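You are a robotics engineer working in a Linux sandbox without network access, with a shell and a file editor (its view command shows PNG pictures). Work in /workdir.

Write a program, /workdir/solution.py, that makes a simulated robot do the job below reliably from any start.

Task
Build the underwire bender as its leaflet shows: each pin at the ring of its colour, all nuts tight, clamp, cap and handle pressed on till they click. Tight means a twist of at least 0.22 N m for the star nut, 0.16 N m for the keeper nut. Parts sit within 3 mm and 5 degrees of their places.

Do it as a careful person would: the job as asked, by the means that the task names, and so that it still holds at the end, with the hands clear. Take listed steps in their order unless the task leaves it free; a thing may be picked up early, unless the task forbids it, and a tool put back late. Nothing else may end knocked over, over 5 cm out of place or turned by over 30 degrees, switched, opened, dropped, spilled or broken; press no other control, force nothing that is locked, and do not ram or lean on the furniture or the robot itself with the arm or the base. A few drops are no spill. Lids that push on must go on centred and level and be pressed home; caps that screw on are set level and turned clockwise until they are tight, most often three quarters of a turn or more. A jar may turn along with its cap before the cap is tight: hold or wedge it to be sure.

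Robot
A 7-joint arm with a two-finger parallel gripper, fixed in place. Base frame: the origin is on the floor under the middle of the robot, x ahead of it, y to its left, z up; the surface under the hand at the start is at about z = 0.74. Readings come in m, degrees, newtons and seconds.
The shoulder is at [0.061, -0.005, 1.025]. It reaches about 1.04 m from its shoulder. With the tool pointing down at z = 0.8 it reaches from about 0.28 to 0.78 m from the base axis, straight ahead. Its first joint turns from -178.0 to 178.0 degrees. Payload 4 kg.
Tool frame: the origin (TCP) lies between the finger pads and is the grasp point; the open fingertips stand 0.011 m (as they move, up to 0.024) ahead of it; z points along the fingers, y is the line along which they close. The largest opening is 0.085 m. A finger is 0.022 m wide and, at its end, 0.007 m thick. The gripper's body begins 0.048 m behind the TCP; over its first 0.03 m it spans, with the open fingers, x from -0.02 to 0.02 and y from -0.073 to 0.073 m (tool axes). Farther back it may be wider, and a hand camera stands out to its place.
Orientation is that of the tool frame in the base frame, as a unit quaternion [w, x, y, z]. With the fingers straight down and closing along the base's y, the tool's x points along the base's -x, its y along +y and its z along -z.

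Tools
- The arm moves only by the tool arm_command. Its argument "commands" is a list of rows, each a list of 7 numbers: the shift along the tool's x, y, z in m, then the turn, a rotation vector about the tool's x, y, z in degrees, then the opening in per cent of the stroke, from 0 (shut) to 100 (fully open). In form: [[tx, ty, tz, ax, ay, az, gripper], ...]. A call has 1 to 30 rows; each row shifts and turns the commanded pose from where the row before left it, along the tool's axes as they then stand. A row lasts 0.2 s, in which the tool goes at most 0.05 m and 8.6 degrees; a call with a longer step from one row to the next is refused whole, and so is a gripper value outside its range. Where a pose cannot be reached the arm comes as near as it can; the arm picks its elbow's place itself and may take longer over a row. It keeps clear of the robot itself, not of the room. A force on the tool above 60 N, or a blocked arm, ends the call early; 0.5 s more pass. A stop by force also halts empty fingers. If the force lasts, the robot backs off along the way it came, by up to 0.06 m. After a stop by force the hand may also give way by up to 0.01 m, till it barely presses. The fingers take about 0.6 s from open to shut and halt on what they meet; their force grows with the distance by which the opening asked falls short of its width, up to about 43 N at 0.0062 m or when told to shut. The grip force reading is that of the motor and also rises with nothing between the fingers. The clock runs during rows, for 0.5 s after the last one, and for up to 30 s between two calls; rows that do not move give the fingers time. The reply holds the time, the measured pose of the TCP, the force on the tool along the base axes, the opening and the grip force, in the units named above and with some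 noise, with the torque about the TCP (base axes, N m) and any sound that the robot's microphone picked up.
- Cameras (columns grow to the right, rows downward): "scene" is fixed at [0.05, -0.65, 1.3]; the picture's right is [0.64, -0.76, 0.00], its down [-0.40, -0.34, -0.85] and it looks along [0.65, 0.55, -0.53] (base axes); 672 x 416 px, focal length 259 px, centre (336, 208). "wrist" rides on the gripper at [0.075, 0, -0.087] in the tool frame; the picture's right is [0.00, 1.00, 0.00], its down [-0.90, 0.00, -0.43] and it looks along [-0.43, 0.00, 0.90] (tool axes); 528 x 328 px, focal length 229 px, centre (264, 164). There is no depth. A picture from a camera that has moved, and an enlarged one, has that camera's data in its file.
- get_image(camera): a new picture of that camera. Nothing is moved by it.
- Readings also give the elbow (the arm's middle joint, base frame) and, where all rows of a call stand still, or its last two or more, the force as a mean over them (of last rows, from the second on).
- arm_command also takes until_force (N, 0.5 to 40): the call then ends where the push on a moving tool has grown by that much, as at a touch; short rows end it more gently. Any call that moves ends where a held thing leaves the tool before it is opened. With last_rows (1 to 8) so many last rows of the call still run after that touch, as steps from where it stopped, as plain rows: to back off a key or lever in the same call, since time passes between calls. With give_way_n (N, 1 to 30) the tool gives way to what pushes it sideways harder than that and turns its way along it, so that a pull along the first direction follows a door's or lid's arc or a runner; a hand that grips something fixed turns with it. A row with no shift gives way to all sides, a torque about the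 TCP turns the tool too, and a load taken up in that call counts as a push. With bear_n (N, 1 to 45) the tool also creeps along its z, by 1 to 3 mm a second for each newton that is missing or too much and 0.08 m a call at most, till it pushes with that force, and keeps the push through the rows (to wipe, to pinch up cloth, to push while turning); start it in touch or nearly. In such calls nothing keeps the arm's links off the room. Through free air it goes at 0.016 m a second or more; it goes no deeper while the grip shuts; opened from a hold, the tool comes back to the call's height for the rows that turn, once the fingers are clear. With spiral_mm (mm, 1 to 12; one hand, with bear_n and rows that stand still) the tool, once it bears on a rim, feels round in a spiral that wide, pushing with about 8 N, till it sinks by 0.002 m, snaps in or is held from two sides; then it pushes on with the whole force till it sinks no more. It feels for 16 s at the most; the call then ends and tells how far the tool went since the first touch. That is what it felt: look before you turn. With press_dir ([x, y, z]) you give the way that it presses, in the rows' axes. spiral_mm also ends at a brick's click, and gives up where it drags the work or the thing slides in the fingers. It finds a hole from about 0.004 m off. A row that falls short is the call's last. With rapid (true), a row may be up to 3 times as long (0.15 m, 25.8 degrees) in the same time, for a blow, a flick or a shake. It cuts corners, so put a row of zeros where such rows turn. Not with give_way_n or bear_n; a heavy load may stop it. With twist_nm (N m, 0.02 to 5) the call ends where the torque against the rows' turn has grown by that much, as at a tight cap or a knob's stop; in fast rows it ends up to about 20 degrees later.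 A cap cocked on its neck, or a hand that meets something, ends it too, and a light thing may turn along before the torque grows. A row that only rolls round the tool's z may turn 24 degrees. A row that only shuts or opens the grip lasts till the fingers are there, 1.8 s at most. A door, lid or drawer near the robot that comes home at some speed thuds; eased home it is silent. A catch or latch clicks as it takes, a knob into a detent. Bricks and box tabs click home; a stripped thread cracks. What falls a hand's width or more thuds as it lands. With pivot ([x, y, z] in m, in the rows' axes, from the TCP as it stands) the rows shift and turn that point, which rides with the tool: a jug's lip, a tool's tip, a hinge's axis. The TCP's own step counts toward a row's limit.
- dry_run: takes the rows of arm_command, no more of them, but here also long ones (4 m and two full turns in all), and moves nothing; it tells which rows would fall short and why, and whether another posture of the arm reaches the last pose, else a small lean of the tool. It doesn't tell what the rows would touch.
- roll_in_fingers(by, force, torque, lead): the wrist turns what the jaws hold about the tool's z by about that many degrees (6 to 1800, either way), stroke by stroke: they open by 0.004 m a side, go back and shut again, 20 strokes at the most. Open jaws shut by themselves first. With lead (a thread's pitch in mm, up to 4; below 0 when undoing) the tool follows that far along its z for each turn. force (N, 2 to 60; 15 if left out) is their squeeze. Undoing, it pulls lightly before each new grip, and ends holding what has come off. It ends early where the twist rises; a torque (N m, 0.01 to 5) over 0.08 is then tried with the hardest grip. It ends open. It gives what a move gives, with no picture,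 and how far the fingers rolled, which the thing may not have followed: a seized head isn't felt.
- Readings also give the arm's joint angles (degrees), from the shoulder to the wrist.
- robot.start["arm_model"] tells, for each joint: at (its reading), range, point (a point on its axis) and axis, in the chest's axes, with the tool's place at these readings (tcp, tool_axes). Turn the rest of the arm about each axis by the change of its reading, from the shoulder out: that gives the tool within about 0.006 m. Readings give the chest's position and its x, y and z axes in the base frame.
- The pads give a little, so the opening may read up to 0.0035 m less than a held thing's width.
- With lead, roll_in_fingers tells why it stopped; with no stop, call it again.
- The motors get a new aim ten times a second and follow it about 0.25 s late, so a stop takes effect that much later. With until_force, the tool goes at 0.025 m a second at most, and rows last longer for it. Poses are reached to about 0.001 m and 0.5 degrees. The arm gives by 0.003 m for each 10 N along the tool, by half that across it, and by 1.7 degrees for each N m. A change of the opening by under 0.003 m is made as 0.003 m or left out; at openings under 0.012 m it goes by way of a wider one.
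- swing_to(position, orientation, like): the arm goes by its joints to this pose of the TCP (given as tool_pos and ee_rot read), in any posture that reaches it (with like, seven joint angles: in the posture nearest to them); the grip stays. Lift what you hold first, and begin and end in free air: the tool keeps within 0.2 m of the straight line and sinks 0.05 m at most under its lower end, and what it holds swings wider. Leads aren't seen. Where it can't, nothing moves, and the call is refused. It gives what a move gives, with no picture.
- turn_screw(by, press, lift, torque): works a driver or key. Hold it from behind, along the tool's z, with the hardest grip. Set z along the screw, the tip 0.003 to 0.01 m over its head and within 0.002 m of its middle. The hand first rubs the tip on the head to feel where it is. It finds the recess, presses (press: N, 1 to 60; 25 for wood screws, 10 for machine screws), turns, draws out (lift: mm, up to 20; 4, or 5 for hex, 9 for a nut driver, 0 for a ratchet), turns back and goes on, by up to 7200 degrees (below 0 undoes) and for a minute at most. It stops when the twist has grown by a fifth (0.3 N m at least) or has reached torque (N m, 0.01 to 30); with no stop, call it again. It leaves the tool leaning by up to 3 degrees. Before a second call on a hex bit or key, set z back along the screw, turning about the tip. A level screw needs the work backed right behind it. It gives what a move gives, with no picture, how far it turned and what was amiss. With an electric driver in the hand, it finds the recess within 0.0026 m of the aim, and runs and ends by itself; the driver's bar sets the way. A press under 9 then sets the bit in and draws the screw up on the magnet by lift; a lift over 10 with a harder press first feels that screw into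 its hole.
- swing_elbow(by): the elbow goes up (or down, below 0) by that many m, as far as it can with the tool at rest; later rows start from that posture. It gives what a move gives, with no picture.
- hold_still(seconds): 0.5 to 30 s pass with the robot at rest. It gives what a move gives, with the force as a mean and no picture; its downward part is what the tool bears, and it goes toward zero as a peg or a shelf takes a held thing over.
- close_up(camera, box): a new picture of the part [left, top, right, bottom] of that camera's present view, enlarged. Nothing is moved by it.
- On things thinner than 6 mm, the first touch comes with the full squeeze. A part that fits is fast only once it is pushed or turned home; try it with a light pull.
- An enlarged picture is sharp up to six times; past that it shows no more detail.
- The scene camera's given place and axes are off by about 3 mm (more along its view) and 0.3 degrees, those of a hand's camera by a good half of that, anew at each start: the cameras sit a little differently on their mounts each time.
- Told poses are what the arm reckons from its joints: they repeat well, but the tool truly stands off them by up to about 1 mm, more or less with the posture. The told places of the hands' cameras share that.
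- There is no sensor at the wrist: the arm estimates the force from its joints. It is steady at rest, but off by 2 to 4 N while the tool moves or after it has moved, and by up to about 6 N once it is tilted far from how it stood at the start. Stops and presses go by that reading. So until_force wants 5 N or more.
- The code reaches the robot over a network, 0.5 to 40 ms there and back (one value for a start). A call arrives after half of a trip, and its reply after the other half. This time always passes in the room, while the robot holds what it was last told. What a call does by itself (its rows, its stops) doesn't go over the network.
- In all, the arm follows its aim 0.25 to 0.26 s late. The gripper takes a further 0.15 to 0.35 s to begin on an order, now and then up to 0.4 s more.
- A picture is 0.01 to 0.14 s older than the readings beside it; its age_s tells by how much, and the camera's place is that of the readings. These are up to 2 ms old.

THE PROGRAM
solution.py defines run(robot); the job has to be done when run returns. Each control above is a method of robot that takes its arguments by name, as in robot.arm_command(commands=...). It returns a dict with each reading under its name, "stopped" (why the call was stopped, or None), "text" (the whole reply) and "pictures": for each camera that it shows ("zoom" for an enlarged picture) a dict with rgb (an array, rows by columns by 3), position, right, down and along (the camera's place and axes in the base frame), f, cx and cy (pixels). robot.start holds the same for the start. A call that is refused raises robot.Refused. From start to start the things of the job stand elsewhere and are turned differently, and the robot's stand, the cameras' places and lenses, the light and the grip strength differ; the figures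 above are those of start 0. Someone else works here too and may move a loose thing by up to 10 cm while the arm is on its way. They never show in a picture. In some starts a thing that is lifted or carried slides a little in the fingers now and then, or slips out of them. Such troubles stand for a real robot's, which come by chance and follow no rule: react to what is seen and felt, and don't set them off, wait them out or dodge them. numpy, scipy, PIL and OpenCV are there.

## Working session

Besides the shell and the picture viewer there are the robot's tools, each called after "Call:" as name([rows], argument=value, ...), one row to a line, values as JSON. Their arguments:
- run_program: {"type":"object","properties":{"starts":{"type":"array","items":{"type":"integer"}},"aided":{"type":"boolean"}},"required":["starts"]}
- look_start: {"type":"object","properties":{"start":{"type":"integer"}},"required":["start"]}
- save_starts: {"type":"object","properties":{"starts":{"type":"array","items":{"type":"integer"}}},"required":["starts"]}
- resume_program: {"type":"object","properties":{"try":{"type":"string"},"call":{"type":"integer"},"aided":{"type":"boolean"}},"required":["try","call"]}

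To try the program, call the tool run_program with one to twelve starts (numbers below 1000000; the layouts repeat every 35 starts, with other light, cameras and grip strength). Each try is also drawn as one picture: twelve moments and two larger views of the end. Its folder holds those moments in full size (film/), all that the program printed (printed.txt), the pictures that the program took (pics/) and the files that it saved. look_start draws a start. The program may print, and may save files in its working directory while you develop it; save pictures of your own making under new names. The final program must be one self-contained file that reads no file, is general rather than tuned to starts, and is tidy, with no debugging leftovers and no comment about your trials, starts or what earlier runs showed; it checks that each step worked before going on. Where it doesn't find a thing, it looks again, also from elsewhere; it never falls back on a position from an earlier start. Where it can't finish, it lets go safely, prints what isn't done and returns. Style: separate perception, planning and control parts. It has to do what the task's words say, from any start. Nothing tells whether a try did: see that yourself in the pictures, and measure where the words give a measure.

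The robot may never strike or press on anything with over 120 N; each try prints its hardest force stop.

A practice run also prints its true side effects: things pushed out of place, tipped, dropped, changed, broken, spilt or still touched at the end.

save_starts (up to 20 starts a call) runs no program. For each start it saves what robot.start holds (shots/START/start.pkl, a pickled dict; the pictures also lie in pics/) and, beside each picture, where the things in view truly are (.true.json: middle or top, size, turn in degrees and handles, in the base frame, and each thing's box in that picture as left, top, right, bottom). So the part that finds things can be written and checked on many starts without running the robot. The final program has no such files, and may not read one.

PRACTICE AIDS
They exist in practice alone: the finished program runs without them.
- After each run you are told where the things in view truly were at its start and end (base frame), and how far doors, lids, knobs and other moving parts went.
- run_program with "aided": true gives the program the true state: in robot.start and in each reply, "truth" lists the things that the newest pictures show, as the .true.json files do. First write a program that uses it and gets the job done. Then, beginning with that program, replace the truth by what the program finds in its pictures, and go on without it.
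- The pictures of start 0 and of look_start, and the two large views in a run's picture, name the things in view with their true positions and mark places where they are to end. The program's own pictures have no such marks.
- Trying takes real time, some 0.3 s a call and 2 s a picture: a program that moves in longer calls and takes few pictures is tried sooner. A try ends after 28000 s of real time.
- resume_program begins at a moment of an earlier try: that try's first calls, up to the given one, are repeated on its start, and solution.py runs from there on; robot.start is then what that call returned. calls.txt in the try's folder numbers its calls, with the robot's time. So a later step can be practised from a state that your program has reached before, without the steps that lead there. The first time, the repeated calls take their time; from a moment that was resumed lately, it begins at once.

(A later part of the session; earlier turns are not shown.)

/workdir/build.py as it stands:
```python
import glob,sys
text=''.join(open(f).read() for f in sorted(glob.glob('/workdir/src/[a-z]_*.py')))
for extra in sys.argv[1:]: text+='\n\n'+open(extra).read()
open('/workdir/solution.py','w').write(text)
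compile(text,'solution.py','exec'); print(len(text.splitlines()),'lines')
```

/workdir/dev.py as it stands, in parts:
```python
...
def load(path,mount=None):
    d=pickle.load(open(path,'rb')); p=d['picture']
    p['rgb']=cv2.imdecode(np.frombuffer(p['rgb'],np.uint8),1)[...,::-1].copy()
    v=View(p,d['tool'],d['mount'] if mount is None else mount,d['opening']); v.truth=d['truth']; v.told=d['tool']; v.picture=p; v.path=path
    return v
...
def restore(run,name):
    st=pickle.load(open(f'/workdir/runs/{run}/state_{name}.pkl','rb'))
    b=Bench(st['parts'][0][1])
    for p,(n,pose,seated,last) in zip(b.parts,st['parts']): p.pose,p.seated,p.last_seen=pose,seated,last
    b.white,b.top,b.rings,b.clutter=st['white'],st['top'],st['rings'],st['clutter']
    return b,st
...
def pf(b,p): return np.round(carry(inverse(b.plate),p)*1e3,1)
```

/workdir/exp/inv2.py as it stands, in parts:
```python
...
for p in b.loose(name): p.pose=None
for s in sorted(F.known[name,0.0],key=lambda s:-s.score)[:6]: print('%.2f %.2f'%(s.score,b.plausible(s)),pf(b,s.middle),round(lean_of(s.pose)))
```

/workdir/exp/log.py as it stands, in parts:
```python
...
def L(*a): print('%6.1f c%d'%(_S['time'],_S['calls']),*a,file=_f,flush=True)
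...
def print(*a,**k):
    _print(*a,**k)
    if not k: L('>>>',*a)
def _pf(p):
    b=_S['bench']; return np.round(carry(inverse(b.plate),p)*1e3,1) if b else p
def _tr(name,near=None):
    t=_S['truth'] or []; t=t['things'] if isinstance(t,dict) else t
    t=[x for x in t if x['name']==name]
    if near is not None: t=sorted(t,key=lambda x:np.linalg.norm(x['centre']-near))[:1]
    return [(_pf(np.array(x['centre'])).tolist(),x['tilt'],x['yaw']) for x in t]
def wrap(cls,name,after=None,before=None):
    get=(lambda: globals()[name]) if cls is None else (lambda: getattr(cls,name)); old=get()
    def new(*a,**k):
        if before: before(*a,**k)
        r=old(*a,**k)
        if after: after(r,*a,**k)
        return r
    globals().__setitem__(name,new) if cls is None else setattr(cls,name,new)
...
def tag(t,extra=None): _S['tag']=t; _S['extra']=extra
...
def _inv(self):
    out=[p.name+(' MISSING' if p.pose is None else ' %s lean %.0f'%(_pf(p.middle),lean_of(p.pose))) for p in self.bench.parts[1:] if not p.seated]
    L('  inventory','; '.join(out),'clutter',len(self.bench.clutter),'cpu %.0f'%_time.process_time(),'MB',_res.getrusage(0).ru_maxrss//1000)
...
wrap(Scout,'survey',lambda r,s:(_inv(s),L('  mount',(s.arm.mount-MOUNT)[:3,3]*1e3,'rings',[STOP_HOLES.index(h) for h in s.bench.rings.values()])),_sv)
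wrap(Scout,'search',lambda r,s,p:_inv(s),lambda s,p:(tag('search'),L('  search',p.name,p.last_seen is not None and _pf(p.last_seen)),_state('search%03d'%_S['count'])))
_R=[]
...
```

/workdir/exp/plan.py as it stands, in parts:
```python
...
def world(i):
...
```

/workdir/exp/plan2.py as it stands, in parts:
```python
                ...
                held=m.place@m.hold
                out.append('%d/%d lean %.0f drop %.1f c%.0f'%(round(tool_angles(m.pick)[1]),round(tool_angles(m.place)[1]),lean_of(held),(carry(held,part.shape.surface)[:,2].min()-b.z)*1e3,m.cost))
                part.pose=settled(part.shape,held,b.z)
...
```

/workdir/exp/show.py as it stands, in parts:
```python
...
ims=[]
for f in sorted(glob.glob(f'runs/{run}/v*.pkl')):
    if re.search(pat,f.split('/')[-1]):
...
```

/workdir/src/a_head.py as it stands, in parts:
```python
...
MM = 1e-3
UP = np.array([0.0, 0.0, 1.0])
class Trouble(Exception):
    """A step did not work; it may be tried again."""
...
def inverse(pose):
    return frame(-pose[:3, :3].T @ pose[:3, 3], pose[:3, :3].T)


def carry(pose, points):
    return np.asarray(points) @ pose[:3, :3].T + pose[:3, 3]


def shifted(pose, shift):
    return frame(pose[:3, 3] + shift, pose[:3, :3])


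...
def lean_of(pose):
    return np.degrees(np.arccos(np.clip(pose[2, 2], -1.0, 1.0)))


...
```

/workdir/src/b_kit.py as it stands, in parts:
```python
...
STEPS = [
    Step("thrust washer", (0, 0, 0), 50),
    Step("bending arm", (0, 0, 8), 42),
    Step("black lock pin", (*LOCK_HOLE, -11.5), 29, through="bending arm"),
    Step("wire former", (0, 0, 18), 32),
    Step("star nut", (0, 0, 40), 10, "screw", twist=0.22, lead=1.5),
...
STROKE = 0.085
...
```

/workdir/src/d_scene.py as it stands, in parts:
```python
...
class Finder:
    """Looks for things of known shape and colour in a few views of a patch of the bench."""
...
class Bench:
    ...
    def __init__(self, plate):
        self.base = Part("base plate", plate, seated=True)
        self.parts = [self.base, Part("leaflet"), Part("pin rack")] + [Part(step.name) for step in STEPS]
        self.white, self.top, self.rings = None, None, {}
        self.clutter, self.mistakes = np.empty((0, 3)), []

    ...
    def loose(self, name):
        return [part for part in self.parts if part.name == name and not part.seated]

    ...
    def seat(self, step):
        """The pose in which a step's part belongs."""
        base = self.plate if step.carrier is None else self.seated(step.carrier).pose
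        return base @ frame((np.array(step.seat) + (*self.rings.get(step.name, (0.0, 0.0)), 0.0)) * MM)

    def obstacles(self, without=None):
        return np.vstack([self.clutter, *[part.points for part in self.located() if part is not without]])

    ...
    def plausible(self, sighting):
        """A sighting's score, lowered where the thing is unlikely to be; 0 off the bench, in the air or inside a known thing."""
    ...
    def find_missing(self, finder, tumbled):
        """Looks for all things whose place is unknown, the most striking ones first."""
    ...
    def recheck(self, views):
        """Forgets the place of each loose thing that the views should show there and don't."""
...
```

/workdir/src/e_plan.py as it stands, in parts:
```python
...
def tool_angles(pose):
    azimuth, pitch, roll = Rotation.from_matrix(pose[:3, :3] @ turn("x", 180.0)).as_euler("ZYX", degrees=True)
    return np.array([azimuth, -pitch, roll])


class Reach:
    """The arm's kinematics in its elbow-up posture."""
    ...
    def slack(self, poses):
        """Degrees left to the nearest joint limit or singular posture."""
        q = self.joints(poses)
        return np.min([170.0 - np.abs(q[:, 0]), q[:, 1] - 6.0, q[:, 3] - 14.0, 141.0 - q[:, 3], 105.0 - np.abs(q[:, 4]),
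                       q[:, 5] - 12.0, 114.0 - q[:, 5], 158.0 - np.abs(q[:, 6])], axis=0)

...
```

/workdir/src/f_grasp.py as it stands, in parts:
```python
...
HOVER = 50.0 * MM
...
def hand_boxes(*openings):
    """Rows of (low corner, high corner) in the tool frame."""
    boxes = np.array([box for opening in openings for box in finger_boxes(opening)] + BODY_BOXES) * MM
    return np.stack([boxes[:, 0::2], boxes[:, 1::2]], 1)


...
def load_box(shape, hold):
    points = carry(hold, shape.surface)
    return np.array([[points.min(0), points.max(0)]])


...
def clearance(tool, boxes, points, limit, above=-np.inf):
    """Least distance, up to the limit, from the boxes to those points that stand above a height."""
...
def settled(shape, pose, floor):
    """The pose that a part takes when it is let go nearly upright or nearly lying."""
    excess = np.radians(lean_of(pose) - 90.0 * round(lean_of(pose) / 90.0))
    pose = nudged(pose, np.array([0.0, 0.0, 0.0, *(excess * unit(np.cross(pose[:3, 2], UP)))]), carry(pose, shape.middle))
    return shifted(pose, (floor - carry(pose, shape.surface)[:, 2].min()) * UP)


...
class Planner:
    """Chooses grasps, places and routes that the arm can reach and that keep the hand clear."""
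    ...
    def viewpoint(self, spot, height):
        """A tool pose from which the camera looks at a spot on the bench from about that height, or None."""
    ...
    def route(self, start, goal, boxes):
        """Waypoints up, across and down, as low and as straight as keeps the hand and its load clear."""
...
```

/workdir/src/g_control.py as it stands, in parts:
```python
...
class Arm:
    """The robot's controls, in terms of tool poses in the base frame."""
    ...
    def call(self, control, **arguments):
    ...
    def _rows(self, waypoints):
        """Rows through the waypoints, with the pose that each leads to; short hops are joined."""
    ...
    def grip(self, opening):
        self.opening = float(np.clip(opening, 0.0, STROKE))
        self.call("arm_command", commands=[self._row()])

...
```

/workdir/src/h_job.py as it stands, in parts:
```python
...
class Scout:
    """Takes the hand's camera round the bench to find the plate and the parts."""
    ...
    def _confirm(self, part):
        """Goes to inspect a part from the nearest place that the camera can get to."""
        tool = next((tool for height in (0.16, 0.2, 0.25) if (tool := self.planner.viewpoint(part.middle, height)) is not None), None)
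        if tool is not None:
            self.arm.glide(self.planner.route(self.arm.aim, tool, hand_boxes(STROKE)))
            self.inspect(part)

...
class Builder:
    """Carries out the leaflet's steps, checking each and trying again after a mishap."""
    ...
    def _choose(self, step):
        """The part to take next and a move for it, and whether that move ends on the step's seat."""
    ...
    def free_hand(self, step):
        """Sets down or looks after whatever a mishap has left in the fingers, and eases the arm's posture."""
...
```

```bash
cd /workdir && cat > exp/refind.py <<'EOF'
from dev import *
run,first=sys.argv[1],int(sys.argv[2]); count=int(sys.argv[3]); 
b,st=restore(run,sys.argv[5] if len(sys.argv)>5 else 'search%03d'%first); name=sys.argv[4].replace('_',' '); b.mistakes=st['mistakes']
views=[load(f,st['mount']) for f in sorted(glob.glob(f'runs/{run}/v*.pkl')) if first<int(f.split('/')[-1][1:4])<=first+count]
part=[p for p in b.loose(name) if p.pose is None or len(b.loose(name))==1][0]; part.pose=None
t0=time.time(); b.recheck(views)
print('lost',[p.name for p in b.parts if p.pose is None])
c=carry(inverse(b.origin),part.last_seen)[:2] if len(views)<7 else None
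F=Finder(views,b,c-0.17,c+0.17) if c is not None else Finder(views,b,*Scout.WHOLE)
b.find_missing(F,True); print('found',part.pose is not None and (pf(b,part.middle),round(lean_of(part.pose))))
part.pose=None
S=[(s,k[1]) for k,v in F.known.items() if k[0]==name for s in v]
for s,fl in sorted(S,key=lambda s:b.plausible(s[0]),reverse=True)[:6]: print('%.2f %.2f'%(s.score,b.plausible(s)),pf(b,s.middle),'lean %.0f'%lean_of(s.pose),'floor',fl)
T={}
for v in views:
    t=v.truth; t=(t['things'] if isinstance(t,dict) else t) or []
    for x in t:
        if x['name']==name: T[tuple(np.round(x['centre'],2))]=x
print('true ',[(pf(b,np.array(x['centre'])),x['tilt']) for x in T.values()])
print('%.0f s'%(time.time()-t0))
EOF
export OMP_NUM_THREADS=1 OPENBLAS_NUM_THREADS=1
(python3 -m exp.refind 025_start36 21 5 bending_arm; python3 -m exp.refind 025_start36 90 4 keeper_nut;  python3 -m exp.refind 025_start38 21 5 bending_arm) > /tmp/a.txt 2>&1 &
(python3 -m exp.refind 025_start38 47 5 wire_clamp; python3 -m exp.refind 025_start47 70 5 keeper_plate) > /tmp/b.txt 2>&1; wait; cat /tmp/a.txt /tmp/b.txt; ./lg 025_start36 200 | sed -n 150,200p
```

```text
lost ['bending arm']
found (array([-187.5,  -88.6,    1.5]), 0)
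0.70 0.70 [-187.5  -88.6    1.5] lean 0 floor 0.0
0.70 0.70 [-187.5  -88.6    1.5] lean 0 floor 0.0
0.21 0.21 [-189.6  -87.4    0.5] lean 180 floor 0.0
0.13 0.13 [-248.8 -174.3    1. ] lean 0 floor 0.0
0.13 0.13 [35.9 51.2 16.2] lean 0 floor 0.016
0.13 0.13 [35.9 51.2 16.2] lean 0 floor 0.016
true  [(array([-188.2,  -87.8,    1.3]), 0)]
14 s
lost ['keeper nut']
found (array([ 37.3, -74.2,  13.4]), 102)
0.46 0.46 [ 37.3 -74.2  13.4] lean 102 floor 0.016
0.46 0.46 [ 37.3 -74.2  13.4] lean 102 floor 0.016
0.44 0.44 [  7.9 -77.8  12.1] lean 91 floor 0.016
0.39 0.39 [ 39.4 -75.    9.9] lean 84 floor 0.016
0.39 0.39 [41.4 25.3 11.4] lean 89 floor 0.016
0.36 0.36 [ 6.9 43.6 10.4] lean 91 floor 0.016
true  [(array([-388.8,  518. , -744.7]), 90)]
7 s
lost ['bending arm']
found (array([-160.7,   -8.9,    1.3]), 0)
0.68 0.68 [-160.7   -8.9    1.3] lean 0 floor 0.0
0.68 0.68 [-160.7   -8.9    1.3] lean 0 floor 0.0
0.23 0.23 [-163.9   -8.2    0.4] lean 180 floor 0.0
0.20 0.20 [-151.3  -11.1   20.3] lean 13 floor 0.016
0.17 0.17 [-149.2   -9.9   16.5] lean 0 floor 0.016
0.16 0.16 [-150.7   19.5   16.8] lean 0 floor 0.016
true  [(array([-160.4,   -8.3,    1.8]), 0)]
14 s
lost ['wire clamp']
found (array([-372.3, -188.9,   -8.1]), 180)
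0.43 0.43 [-372.3 -188.9   -8.1] lean 180 floor 0.0
0.42 0.42 [-372.5 -190.5   -7.9] lean 0 floor 0.0
0.32 0.32 [-387.8 -179.2   -5.3] lean 85 floor 0.0
0.32 0.32 [-387.8 -179.2   -5.3] lean 85 floor 0.0
0.25 0.25 [-386.8 -178.1  -11.2] lean 94 floor 0.0
0.24 0.24 [-383.4  -15.3   -8.2] lean 85 floor 0.0
true  [(array([-371.6, -189.2,   -6.2]), 88)]
2 s
lost ['keeper plate']
found False
0.01 0.01 [ 392.6 -177.2   -2.4] lean 26 floor 0.0
0.00 0.00 [ 391.2 -177.6  -12.2] lean 0 floor 0.0
0.00 0.00 [ 334.8 -178.7  -12.1] lean 0 floor 0.0
0.00 0.00 [ 353.9 -178.1  -11.9] lean 0 floor 0.0
0.00 0.00 [ 372.5 -178.   -12.2] lean 0 floor 0.0
0.00 0.00 [391.7 -98.2 -12.3] lean 0 floor 0.0
true  [(array([310.1, 185.3, -11.6]), 0)]
1 s
 650.2 c341    down left 28.7 touch F [0.8 1.3 0.6]
 661.3 c342     ! arm_command spiral stopped in row 5: it sank and bears again, or is held from two sides; the commanded pose is now the measured one {'the tool went since the first touch': [-0.001, -
 662.0 c343    down left 0.6  F [ 0.2 -0.5  4.2]
 662.0 c343   lowered True [-0.8  -0.38 -0.37] j [ 22.  46.   9.  85.  -9.  49. -41.]
 664.0 c346   on peg 73 True 0.73 0.74 0.72 0.31 0.28 0.27 0.20 0.19 0.13 0.15 0.19 [ 0.45 -0.38  0.98] yaw 0.0 true [([-74.3, -38.7, 24.3], 0, -14.0)]
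 664.0 c346 STEP 11 guide roller
 664.0 c346  choose guide roller [208.3 -83.3  -9.2] direct cost 14.7 [-10. -10.  -0.] [  0. -10.  -0.] pinch 24.0
 668.2 c348   inspect 74 0.68/1 [-0.21  0.28  0.46] 0.0 deg at [208.3 -83.3  -9.2] true [([207.8, -82.4, -8.7], 0, 120.0)]
 671.3 c350    down left -0.7  F [1.6 2.  2.4]
 672.6 c351   grasped w 24.1 j [-11.  50.   4.  85.  -3.  55.   6.]
 676.5 c354   hold 75 0.72 [-0.25  0.35  0.11] [-0.1  -0.47 -0.  ] w 23.7
 676.5 c355   seat 76 [-0.42 -0.14  0.21] entry [0. 0. 0.]
 679.6 c357    down left 1.0  F [-0.8  1.1  4.9]
 679.6 c357   lowered True [ 0.13  0.08 -0.01] j [ 19.  50.   0.  76.  -4.  62. -17.]
 681.8 c360   on peg 77 True 0.75 0.74 0.29 0.26 0.24 0.22 0.19 0.08 0.07 [ 0.1  -0.01  0.32] yaw 0.0 true [([-99.3, -63.7, 24.3], 0, 137.0)]
 681.8 c360 STEP 12 keeper plate
 681.8 c360  choose keeper plate [ 154.4 -145.4  -12.5] direct cost 5.3 [-104.   -0.    0.] [90.  0. -0.] pinch 46.0
 686.4 c362   inspect 78 0.86/1 [-0.    0.68  0.04] 0.1 deg at [ 154.4 -145.4  -12.5] true [([153.8, -144.5, -11.7], 0, 76.0)]
 689.5 c364    down left -0.4  F [1.4 1.  1.2]
 691.1 c365   grasped w 45.6 j [  7.  41.  22. 113. -28.  32. -70.]
 698.4 c368   hold 79 0.86 [-0.34  0.15 -0.06] [ 0.3  -0.61  0.05] w 46.0
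 698.4 c369   seat 80 [-0.06  0.28  0.13] entry [0. 0. 0.]
 704.5 c374    down left 0.5  F [0.  0.7 2.3]
 704.5 c374   lowered True [ 0.4  -0.55 -0.53] j [  8.  48. -22.  85.  20.  51.  55.]
 706.8 c377   on peg 81 True 0.78 0.77 0.53 0.52 0.34 0.30 [-0.3   0.17 -0.07] yaw 0.1 true [([-100.3, -51.7, 35.3], 0, -90.0)]
 706.8 c377 STEP 13 keeper nut
 708.1 c378  choose keeper nut [380.  -27.9  -7.1] direct cost 0.0 [-30.  -0.  -0.] [20. -0. -0.] pinch 23.5
 713.1 c380   inspect 82 0.49/10 [-0.13  0.45 -0.26] 0.0 deg at [380.  -27.9  -7.1] true [([230.7, -16.4, -6.7], 0, -118.0)]
 716.5 c382    down left 0.1  F [-0.1  1.7  1.7]
 717.6 c383   grasped w 22.7 j [-21.  56.  16.  70. -16.  55.   9.]
 722.9 c386   hold 83 0.58 [-0.61  0.31  0.02] [ 0.17 -0.37 -0.01] w 22.7
 722.9 c387   seat 84 [-0.02 -0.37  0.45] entry [0. 0. 0.]
 728.9 c392    down left 7.3 touch F [0.7 2.6 1.3]
 728.9 c392   lowered True [-0.71 -0.07  6.29] j [25. 46.  4. 78. -3. 56.  0.]
 790.0 c393     ! roll_in_fingers   {'fingers rolled': 910.0, 'strokes': 6} j [  45.   51.   43.   80.  -37.   63. -166.] w 35.2 z 830.2 F [0.3 1.4 0.7]
 860.1 c394     ! roll_in_fingers   {'fingers rolled': 900.0, 'strokes': 6} j [  45.   51.   43.   80.  -37.   62. -167.] w 35.2 z 829.8 F [0.8 2.  1.3]
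 898.3 c395     ! roll_in_fingers  the twist at the wrist rose to the torque asked for {'fingers rolled': 296.0, 'strokes': 4} j [ 32.  46.  18.  80. -15.  55. -78.] w 34.8 z 829.8 F [-0.2  1.6  0.4]
 915.2 c410   wring True idle [-0.14 -0.18 -0.19] [0.54]
 915.2 c410   tighten True [-0.31 -0.37  3.89]
 919.3 c414   on peg 85 True 0.58 0.58 0.57 0.23 [-0.23 -0.02  0.7 ] yaw 0.0 true [([230.7, -16.4, -6.7], 0, -118.0)]
 919.3 c414 STEP 14 keeper nut
 919.3 c414  choose keeper nut [231.  -17.2  -7.4] direct cost 0.5 [-80.  -0.  -0.] [30. -0. -0.] pinch 23.5
 923.8 c416   inspect 86 0.49/10 [-0.09  1.2  -0.2 ] 0.0 deg at [231.  -17.2  -7.4] true [([230.7, -16.4, -6.7], 0, -118.0)]
 927.2 c418    down left -0.3  F [1.1 1.5 1.7]
 928.3 c419   grasped w 22.7 j [ -4.  52.  18.  82. -19.  49. -52.]
 933.8 c422   hold 87 0.58 [-1.76  0.33  1.56] [-0.04 -4.67  0.01] w 22.7
 933.8 c422 >>> keeper nut: it cannot be set down as it is held; trying again
 937.3 c424   hold 88 0.58 [-0.    0.12  0.03] [-0.4   2.27 -0.  ] w 22.7
 939.0 c426    down left -0.4  F [0.  0.8 2.5]
 941.1 c428  choose keeper nut [-132. -144.   -7.] direct cost 0.0 [30. -0. -0.] [30.  0. -0.] pinch 23.5
 942.7 c430   inspect 89 0.50/10 [ 1.82  1.71 -0.34] 0.0 deg at [-132. -144.   -7.] true [([-134.2, -141.7, -6.7], 0, -6.0)]
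```

```bash
cd /workdir && ./lg 025_start36 220 | sed -n 200,216p; ./lg 025_start36 220 | sed -n 14,34p;  ./lg 025_start38 220 | sed -n 14,30p; ./lg 025_start38 220 | sed -n 84,110p; ./lg 025_start47 220 | grep -n -B8 -A10 "slipped"
```

```text
 942.7 c430   inspect 89 0.50/10 [ 1.82  1.71 -0.34] 0.0 deg at [-132. -144.   -7.] true [([-134.2, -141.7, -6.7], 0, -6.0)]
 946.0 c432    down left -0.0  F [0.1 2.1 2. ]
 947.1 c433   grasped w 22.7 j [ 24.  43.  -6. 100.   7.  37.  -4.]
 949.4 c435     ! arm_command  stopped in row 5: the held thing left the tool; the commanded pose is now the measured one  j [13. 43. -7. 81.  5. 57.  8.] w 0.0 z 853.5 F [0.2 1.9 0.8]
 949.4 c435 >>> keeper nut: a free move fell short (stopped in row 5: the held thing left the tool; the commanded pose is now the measured one); trying again
 950.5 c436     ! arm_command   {'heard': 'thud, thud, thud'} j [13. 43. -7. 81.  5. 57.  8.] w 32.0 z 853.4 F [-0.3  2.4  1. ]
 951.4 c438   on peg 90 False 0.12 0.10 0.10 0.10 False False true [([-388.8, 517.0, -743.7], 90, 26.0)]
 951.4 c438   search keeper nut [-74. -39.  39.]
 964.0 c449   inventory leaflet [-30.  217.1 117.3] lean 60; pin rack [188.   40.2   0.8] lean 0; keeper nut [ 36.3 -17.3   9. ] lean 0; red stop pin [187.9  84.2  24.5] lean 0; green stop pin [187.8  40.2  24.6] lean 0 
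 964.0 c449 >>> keeper nut: the fingers cannot get at it; trying again
 964.0 c449   search keeper nut [-74. -39.  39.]
 983.1 c459   inventory leaflet [-30.  217.1 117.3] lean 60; pin rack [188.   40.2   0.8] lean 0; keeper nut [ 36.3 -17.3   9. ] lean 0; red stop pin [187.9  84.2  24.5] lean 0; green stop pin [187.8  40.2  24.6] lean 0 
 983.1 c459 >>> keeper nut: the fingers cannot get at it; trying again
 983.1 c459   search keeper nut [-74. -39.  39.]
1002.7 c469   inventory leaflet [-30.  217.1 117.3] lean 60; pin rack [188.   40.2   0.8] lean 0; keeper nut [41.2 22.3 11.8] lean 89; red stop pin [187.9  84.2  24.5] lean 0; green stop pin [187.8  40.2  24.6] lean 0 cl
1002.7 c469 >>> keeper nut: the fingers cannot get at it; trying again
1002.7 c469   search keeper nut [-74. -39.  39.]
 103.1 c52   on peg 20 True 0.66 0.62 0.59 0.30 0.25 0.22 0.16 0.11 0.10 0.09 0.08 0.08 0.07 0.07 0.06 0.05 0.04 0.04 [-0.18 -0.03 -0.55] yaw 0.0 true [([-0.3, 0.4, 4.3], 0, 50.0)]
 103.1 c52 STEP 1 bending arm
 104.7 c53  choose bending arm [-188.9  -92.9    1.3] direct cost 1.0 [ 0. -0. -0.] [-90.  -0.   0.] pinch 26.0
 107.5 c55   inspect 21 0.79/1 [-0.34  0.06  0.13] 0.1 deg at [-188.9  -92.9    1.3] true [([-189.2, -92.8, 1.3], 0, 0.0)]
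 110.6 c57    down left -0.0  F [-0.3  0.3  1.9]
 111.9 c58   grasped w 26.0 j [ 39.  49.  14.  88. -15.  45. -20.]
 114.0 c60     ! arm_command  stopped in row 4: the held thing left the tool; the commanded pose is now the measured one  j [ 37.  41.  20.  85. -16.  56. -31.] w 0.0 z 853.6 F [1.4 1.9 0.9]
 114.0 c60 >>> bending arm: a free move fell short (stopped in row 4: the held thing left the tool; the commanded pose is now the measured one); trying again
 117.0 c63   search bending arm [-138.8  -73.7   89.4]
 129.3 c74   inventory leaflet [-30.  217.1 117.3] lean 60; pin rack [188.   40.2   0.8] lean 0; bending arm [-187.5  -88.6    1.5] lean 0; black lock pin [  61.5 -113.5   10.6] lean 0; wire former [-321.2  157.7   -4.9]
 129.3 c74  choose bending arm [-187.5  -88.6    1.5] direct cost 1.0 [-2. -0. -0.] [-90.  -0.   0.] pinch 26.0
 136.6 c76   inspect 27 0.78/1 [-0.02 -0.08 -0.  ] 0.1 deg at [-187.5  -88.6    1.5] true [([-188.2, -87.8, 1.3], 0, -2.0)]
 139.7 c78    down left -0.7  F [-0.5  2.5  1.7]
 140.8 c79   grasped w 26.0 j [ 29.  50.  -3.  86.   3.  45. -35.]
 145.2 c82   hold 28 0.85 [-0.38  0.43 -0.05] [0.01 0.12 0.13] w 26.0
 145.2 c83   seat 29 [-0.01 -0.19  0.28] entry [0. 0. 0.]
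 152.7 c88    down left 1.8 touch F [0.4 3.4 2.8]
 152.7 c88   lowered True [0.12 0.5  0.76] j [ 13.  50.  18.  81. -18.  52. -80.]
 155.0 c91   on peg 30 True 0.80 0.79 0.76 0.64 0.52 0.48 0.42 0.31 0.27 0.26 0.24 0.23 0.21 0.18 0.12 [0.12 0.01 0.77] yaw -0.1 true [([62.7, 0.4, 25.3], 0, -90.0)]
 155.0 c91 STEP 2 black lock pin
 155.0 c91  choose black lock pin [  61.5 -113.5   10.6] direct cost 0.2 [ 0. -0. -0.] [40. -0. -0.] pinch 16.0
 104.2 c52   on peg 20 True 0.68 0.62 0.59 0.37 0.22 0.21 0.18 0.12 0.10 0.09 0.07 0.07 0.06 0.06 0.04 0.04 0.04 0.03 [ 0.52 -0.57 -0.77] yaw -0.0 true [([0.6, 0.5, 4.8], 0, 148.0)]
 104.2 c52 STEP 1 bending arm
 105.8 c53  choose bending arm [-167.4   -7.5    1.4] direct cost 12.3 [70. -0. -0.] [-27.  -0.   0.] pinch 8.0
 108.9 c55   inspect 21 0.83/1 [-0.19  0.28 -0.  ] 0.0 deg at [-167.4   -7.5    1.4] true [([-167.4, -6.3, 1.8], 0, 6.0)]
 112.0 c57    down left -0.4  F [ 0.4 -0.4  1. ]
 113.1 c58   grasped w 8.0 j [24. 62.  1. 53. -1. 65. 47.]
 115.3 c60     ! arm_command  stopped in row 4: the held thing left the tool; the commanded pose is now the measured one  j [21. 54.  4. 54. -4. 72. 33.] w 0.0 z 861.2 F [-0.7 -0.5 -0.5]
 115.3 c60 >>> bending arm: a free move fell short (stopped in row 4: the held thing left the tool; the commanded pose is now the measured one); trying again
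 117.3 c62   search bending arm [-122.3   -6.    88.2]
 129.9 c73   inventory leaflet [-37.4 253.  116.1] lean 60; pin rack [187.7  40.1   1. ] lean 0; bending arm [-160.7   -8.9    1.3] lean 0; black lock pin [  98.6 -156.9   10.9] lean 0; wire former [-303.5   49.9   -5.5]
 129.9 c73  choose bending arm [-160.7   -8.9    1.3] direct cost 13.0 [90. -0. -0.] [ 4. -0.  0.] pinch 8.0
 138.9 c75   inspect 27 0.82/1 [-0.08  0.02  0.18] 0.0 deg at [-160.7   -8.9    1.3] true [([-160.4, -8.3, 1.8], 0, -4.0)]
 141.9 c77    down left -0.5  F [ 1.1 -0.4  1.8]
 143.1 c78   grasped w 8.0 j [ 14.  64. -21.  54.  21.  65.  56.]
 147.5 c81   hold 28 0.90 [0.04 0.25 0.01] [-0.07  0.41  0.04] w 8.0
 147.5 c82   seat 29 [-0.13  0.06  0.  ] entry [0. 0. 0.]
 151.3 c84    down left 1.6  F [-0.5 -0.7  2.6]
 495.8 c207  choose wire clamp [-336.3 -149.4   -7.9] direct cost 3.1 [40. -0. -0.] [-30.  -0.   0.] pinch 18.0
 499.7 c209   inspect 47 0.72/1 [-0.2   0.22 -0.  ] 0.0 deg at [-336.3 -149.4   -7.9] true [([-336.6, -149.2, -7.2], 0, 33.0)]
 502.7 c211    down left 0.4  F [0.6 0.1 0.8]
 503.8 c212   grasped w 17.5 j [40. 59. -6. 63.  6. 58. -6.]
 505.0 c213     ! arm_command  stopped in row 2: the held thing left the tool; the commanded pose is now the measured one  j [40. 55. -6. 61.  6. 64. -6.] w 0.0 z 817.7 F [ 0.7 -1.2  1.9]
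 505.0 c213 >>> wire clamp: a free move fell short (stopped in row 2: the held thing left the tool; the commanded pose is now the measured one); trying again
 507.2 c215   search wire clamp [-337.5 -149.9   42.4]
 519.8 c226   inventory leaflet [-37.4 253.  116.1] lean 60; pin rack [187.7  40.1   1. ] lean 0; wire clamp [-372.7 -189.8   -7.1] lean 93; arm handle [242.1  98.6  -4.2] lean 88; roller cap [-386.3  -30.1   -9.7] lean 
 519.8 c226  choose wire clamp [-372.7 -189.8   -7.1] stage to [-252.8 -144.1    9.8] lean 90 cost 17.9 [-44.  -0.  -0.] [100.  -3.   0.] pinch 18.0
 527.7 c228   inspect 53 0.50/56 [-0.49  0.04 -0.13] 1.3 deg at [-372.7 -189.8   -7.1] true [([-371.6, -189.2, -6.2], 88, 47.0)]
 531.8 c230    down left 0.6  F [ 0.7 -0.6  2. ]
 532.9 c231   grasped w 17.8 j [ 48.  59.   0.  64.  -0.  58. -91.]
 538.7 c234   hold 54 0.68 [-0.07 -0.26  0.06] [0.09 0.91 0.  ] w 17.8
 540.7 c236    down left 1.5 touch F [-0.2 -1.1  0.8]
 544.6 c239  choose wire clamp [-252. -144.   -7.] stage to [-235.4 -146.9   11.5] lean 0 cost 30.8 [100.  50.  -0.] [-100.  -40.    0.] pinch 18.0
 549.7 c241   inspect 55 0.55/56 [  2.88 -14.63  -0.77] 179.6 deg at [-252. -144.   -7.] true [([-251.5, -143.3, -6.2], 88, -170.0)]
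 549.7 c241 >>> wire clamp: it has shifted; trying again
 553.6 c242  choose wire clamp [-253.1 -144.    -7.8] stage to [-237.7 -127.     9.8] lean 0 cost 38.6 [100. -40.  -0.] [140.  50.  -0.] pinch 18.0
 559.7 c244   inspect 56 0.55/56 [-1.75 11.17 -0.64] 179.6 deg at [-253.1 -144.    -7.8] true [([-251.5, -143.3, -6.2], 88, -170.0)]
 559.7 c244 >>> wire clamp: it has shifted; trying again
 562.3 c245  choose keeper plate [  20.7 -149.5  -11.6] stage to [-180.  -132.     7.3] lean 0 cost 4.6 [-36.  -0.  -0.] [30.  0. -0.] pinch 46.0
 567.4 c247   inspect 57 0.85/1 [-0.42  0.25 -0.29] 0.1 deg at [  20.7 -149.5  -11.6] true [([21.4, -148.5, -11.2], 0, -37.0)]
 570.4 c249    down left -0.0  F [ 1.9 -2.3 -1.1]
 572.0 c250   grasped w 45.5 j [ 26.  45.  27. 103. -31.  40. -18.]
 576.1 c253   hold 58 0.89 [0.53 0.29 0.05] [0.25 0.15 0.07] w 45.5
 577.7 c255    down left 1.6  F [ 0.2 -1.4  2.5]
 579.8 c257  choose wire clamp [-248.5 -142.9   -8.4] stage to [-243.7 -147.6   11.5] lean 0 cost 38.9 [100.  50.  -0.] [-100.  -40.    0.] pinch 18.0
```

```bash
cd /workdir && cat > exp/chaos.py <<'EOF'
_rng=np.random.default_rng(); _C=dict(armed=False,b=None,p=0.55,where=0)
_co=Builder.carry_out
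def _carry_out(s,step):
    _C.update(armed=_rng.random()<_C['p'],b=s,where=_rng.random()<0.3)
    try: _co(s,step)
    except Trouble as e:
        L('#### STEP FAILED',step.name,e,_tr(step.name))
        try: s.free_hand(step)
        except Trouble: pass
        p=s.bench.loose(step.name); p=([x for x in p if x.pose is None]+p)[0]; p.pose,p.seated=s.bench.seat(step),True
        if STEPS.index(step)<4: raise
Builder.carry_out=_carry_out
_gl=Arm.glide
def _glide(arm,waypoints,rest=3):
    b=_C['b']
    if _C['armed'] and b.part is not None and b._holding and (_C['where'] or len(waypoints)>1):
        _C['armed']=False
        rows=arm._rows(waypoints)[:28]; k=int(_rng.integers(0,max(len(rows)-2,1))); rows=rows[:k+3]
        cmds=[list(r) for r,_ in rows]
        for r in cmds[k:]: r[6]=min(100.0,100*(arm.width+0.008)/STROKE)
        arm.call('arm_command',commands=cmds); arm.aim=arm.pose; arm.grip(0.0)
        L('#### DROP',b.part.name,'at',_pf(arm.pose[:3,3]),'w %.1f'%(arm.width*1e3))
        raise Trouble('chaos')
    return _gl(arm,waypoints,rest)
Arm.glide=_glide
EOF
python3 - <<'EOF'
s=open('/workdir/exp/log.py').read()
s=s.replace("wrap(Scout,'search',lambda r,s,p:_inv(s),","wrap(Scout,'search',lambda r,s,p:L('  found',p.name,p.pose is not None and (_pf(p.middle),round(lean_of(p.pose))),'true',_tr(p.name),'lost',[x.name for x in s.bench.parts if x.pose is None]),")
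s=s.replace("_R=[]\n","_R=[]\n_cf=Scout._confirm\ndef _confirm(s,p):\n    try: _cf(s,p)\n    finally: tag('search')\nScout._confirm=_confirm\n",1)
open('/workdir/exp/log.py','w').write(s)
EOF
python3 build.py exp/log.py exp/chaos.py; python3 -m exp.plan 0 25
```

```text
2245 lines
25 6s arm [guide roller] S1(-0,-0); former NOROUTE
```

```bash
cd /workdir && cat > /tmp/p25.py <<'EOF'
from exp.plan import *
i=25
s=pickle.load(open(f'shots/{i}/start.pkl','rb')); reach=Reach(s); B=world(i); pl=Planner(reach,B)
sc=A(); sc.bench=B; sc.planner=pl; b=Builder(None,sc)
at=pl.viewpoint(carry(B.origin,(0,0,0)),0.3)
for step in STEPS[:4]:
    b.stagings=0
    for k in range(5):
        p,m,direct=b._choose(step)
        print(step.name,p.name,pf(B,p.middle),direct,np.round(tool_angles(m.pick)),np.round(tool_angles(m.place)),round(m.cost,1),reach.slack([m.pick,shifted(m.pick,HOVER*UP)]))
        try: pl.route(at,shifted(m.pick,HOVER*UP),hand_boxes(m.opening))
        except Trouble: print('no route to', pf(B,at[:3,3]), clearance(shifted(m.pick,HOVER*UP),hand_boxes(m.opening),B.obstacles(),0.02),clearance(shifted(m.pick,2*HOVER*UP),hand_boxes(m.opening),B.obstacles(),0.02))
        p.pose=None; at=shifted(m.place,(step.entry*MM+0.022 if direct else 0.03)*UP); bx=np.vstack([hand_boxes(m.pinch.width*MM),load_box(p.shape,m.hold)])
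        try: pl.route(shifted(m.pick,HOVER*UP),at,bx)
        except Trouble: print('no route with', [clearance(shifted(m.pick,h*UP),bx,B.obstacles(),0.02) for h in (0,0.025,0.05,0.075,0.1,0.15,0.2)],[reach.slack([shifted(m.pick,h*UP)]) for h in (0,0.05,0.1,0.15,0.2)])
        p.pose=m.place@m.hold if direct else settled(p.shape,m.place@m.hold,B.z); at=shifted(m.place,(step.entry*MM+0.035 if direct else 0.05)*UP)
        if direct: break
    p.pose=B.seat(step); p.seated=True
EOF
cp /tmp/p25.py exp/p25.py; python3 -m exp.p25; grep -A6 "STEP 3" runs/020_start25/log.txt | cut -c1-200
```

```text
thrust washer thrust washer [ 95.  118.5 -12. ] True [-0. 10. -0.] [-32.  10.  -0.] 1.8 [19.7  26.07]
bending arm guide roller [136.   32.5  -9. ] False [-80.  -0.  -0.] [-20.  -0.  -0.] 1.2 [26.53 33.28]
bending arm bending arm [-195.    14.5    1. ] True [ 2. -0. -0.] [90. -0. -0.] 0.8 [35.49 40.91]
black lock pin black lock pin [242.    9.5  10. ] True [-20.  -0.  -0.] [42. -0. -0.] 0.2 [30.56 30.92]
wire former wire former [-252.   181.5   -5. ] True [130. -20.  -0.] [132. -20.  -0.] 12.5 [7.86 3.45]
no route with [0.0, 0.0, 0.0, 0.0, 0.0, 0.014773554168641567, 0.02] [array([7.86]), array([3.45]), array([-11.2]), array([-71.3]), array([-71.3])]
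 178.8 c110 STEP 3 wire former
 180.2 c111  choose wire former [-253.3  181.8   -5.4] direct cost 1.7 [-0. 10. -0.] [ 2. 10.  0.] pinch 32.0
 183.9 c113   inspect 33 0.80 [-0.29 -0.33  0.5 ] 0.2 deg at [-253.3  181.8   -5.4] true [([-252.2, 182.2, -4.1], 0, -92.0)]
 187.0 c115    down left 0.8  F [-1.9 -0.1  0.5]
 188.1 c116   grasped w 32.0 j [ 34.  68.  10.  42.  -5.  62. -30.]
 192.6 c119   hold 34 0.81 [ 0.88 -0.23  0.  ] [-0.04  0.01 -0.06] w 32.0
 192.6 c120   seat 35 [ 0.09 -0.11  0.07] entry [0. 0. 0.]
```

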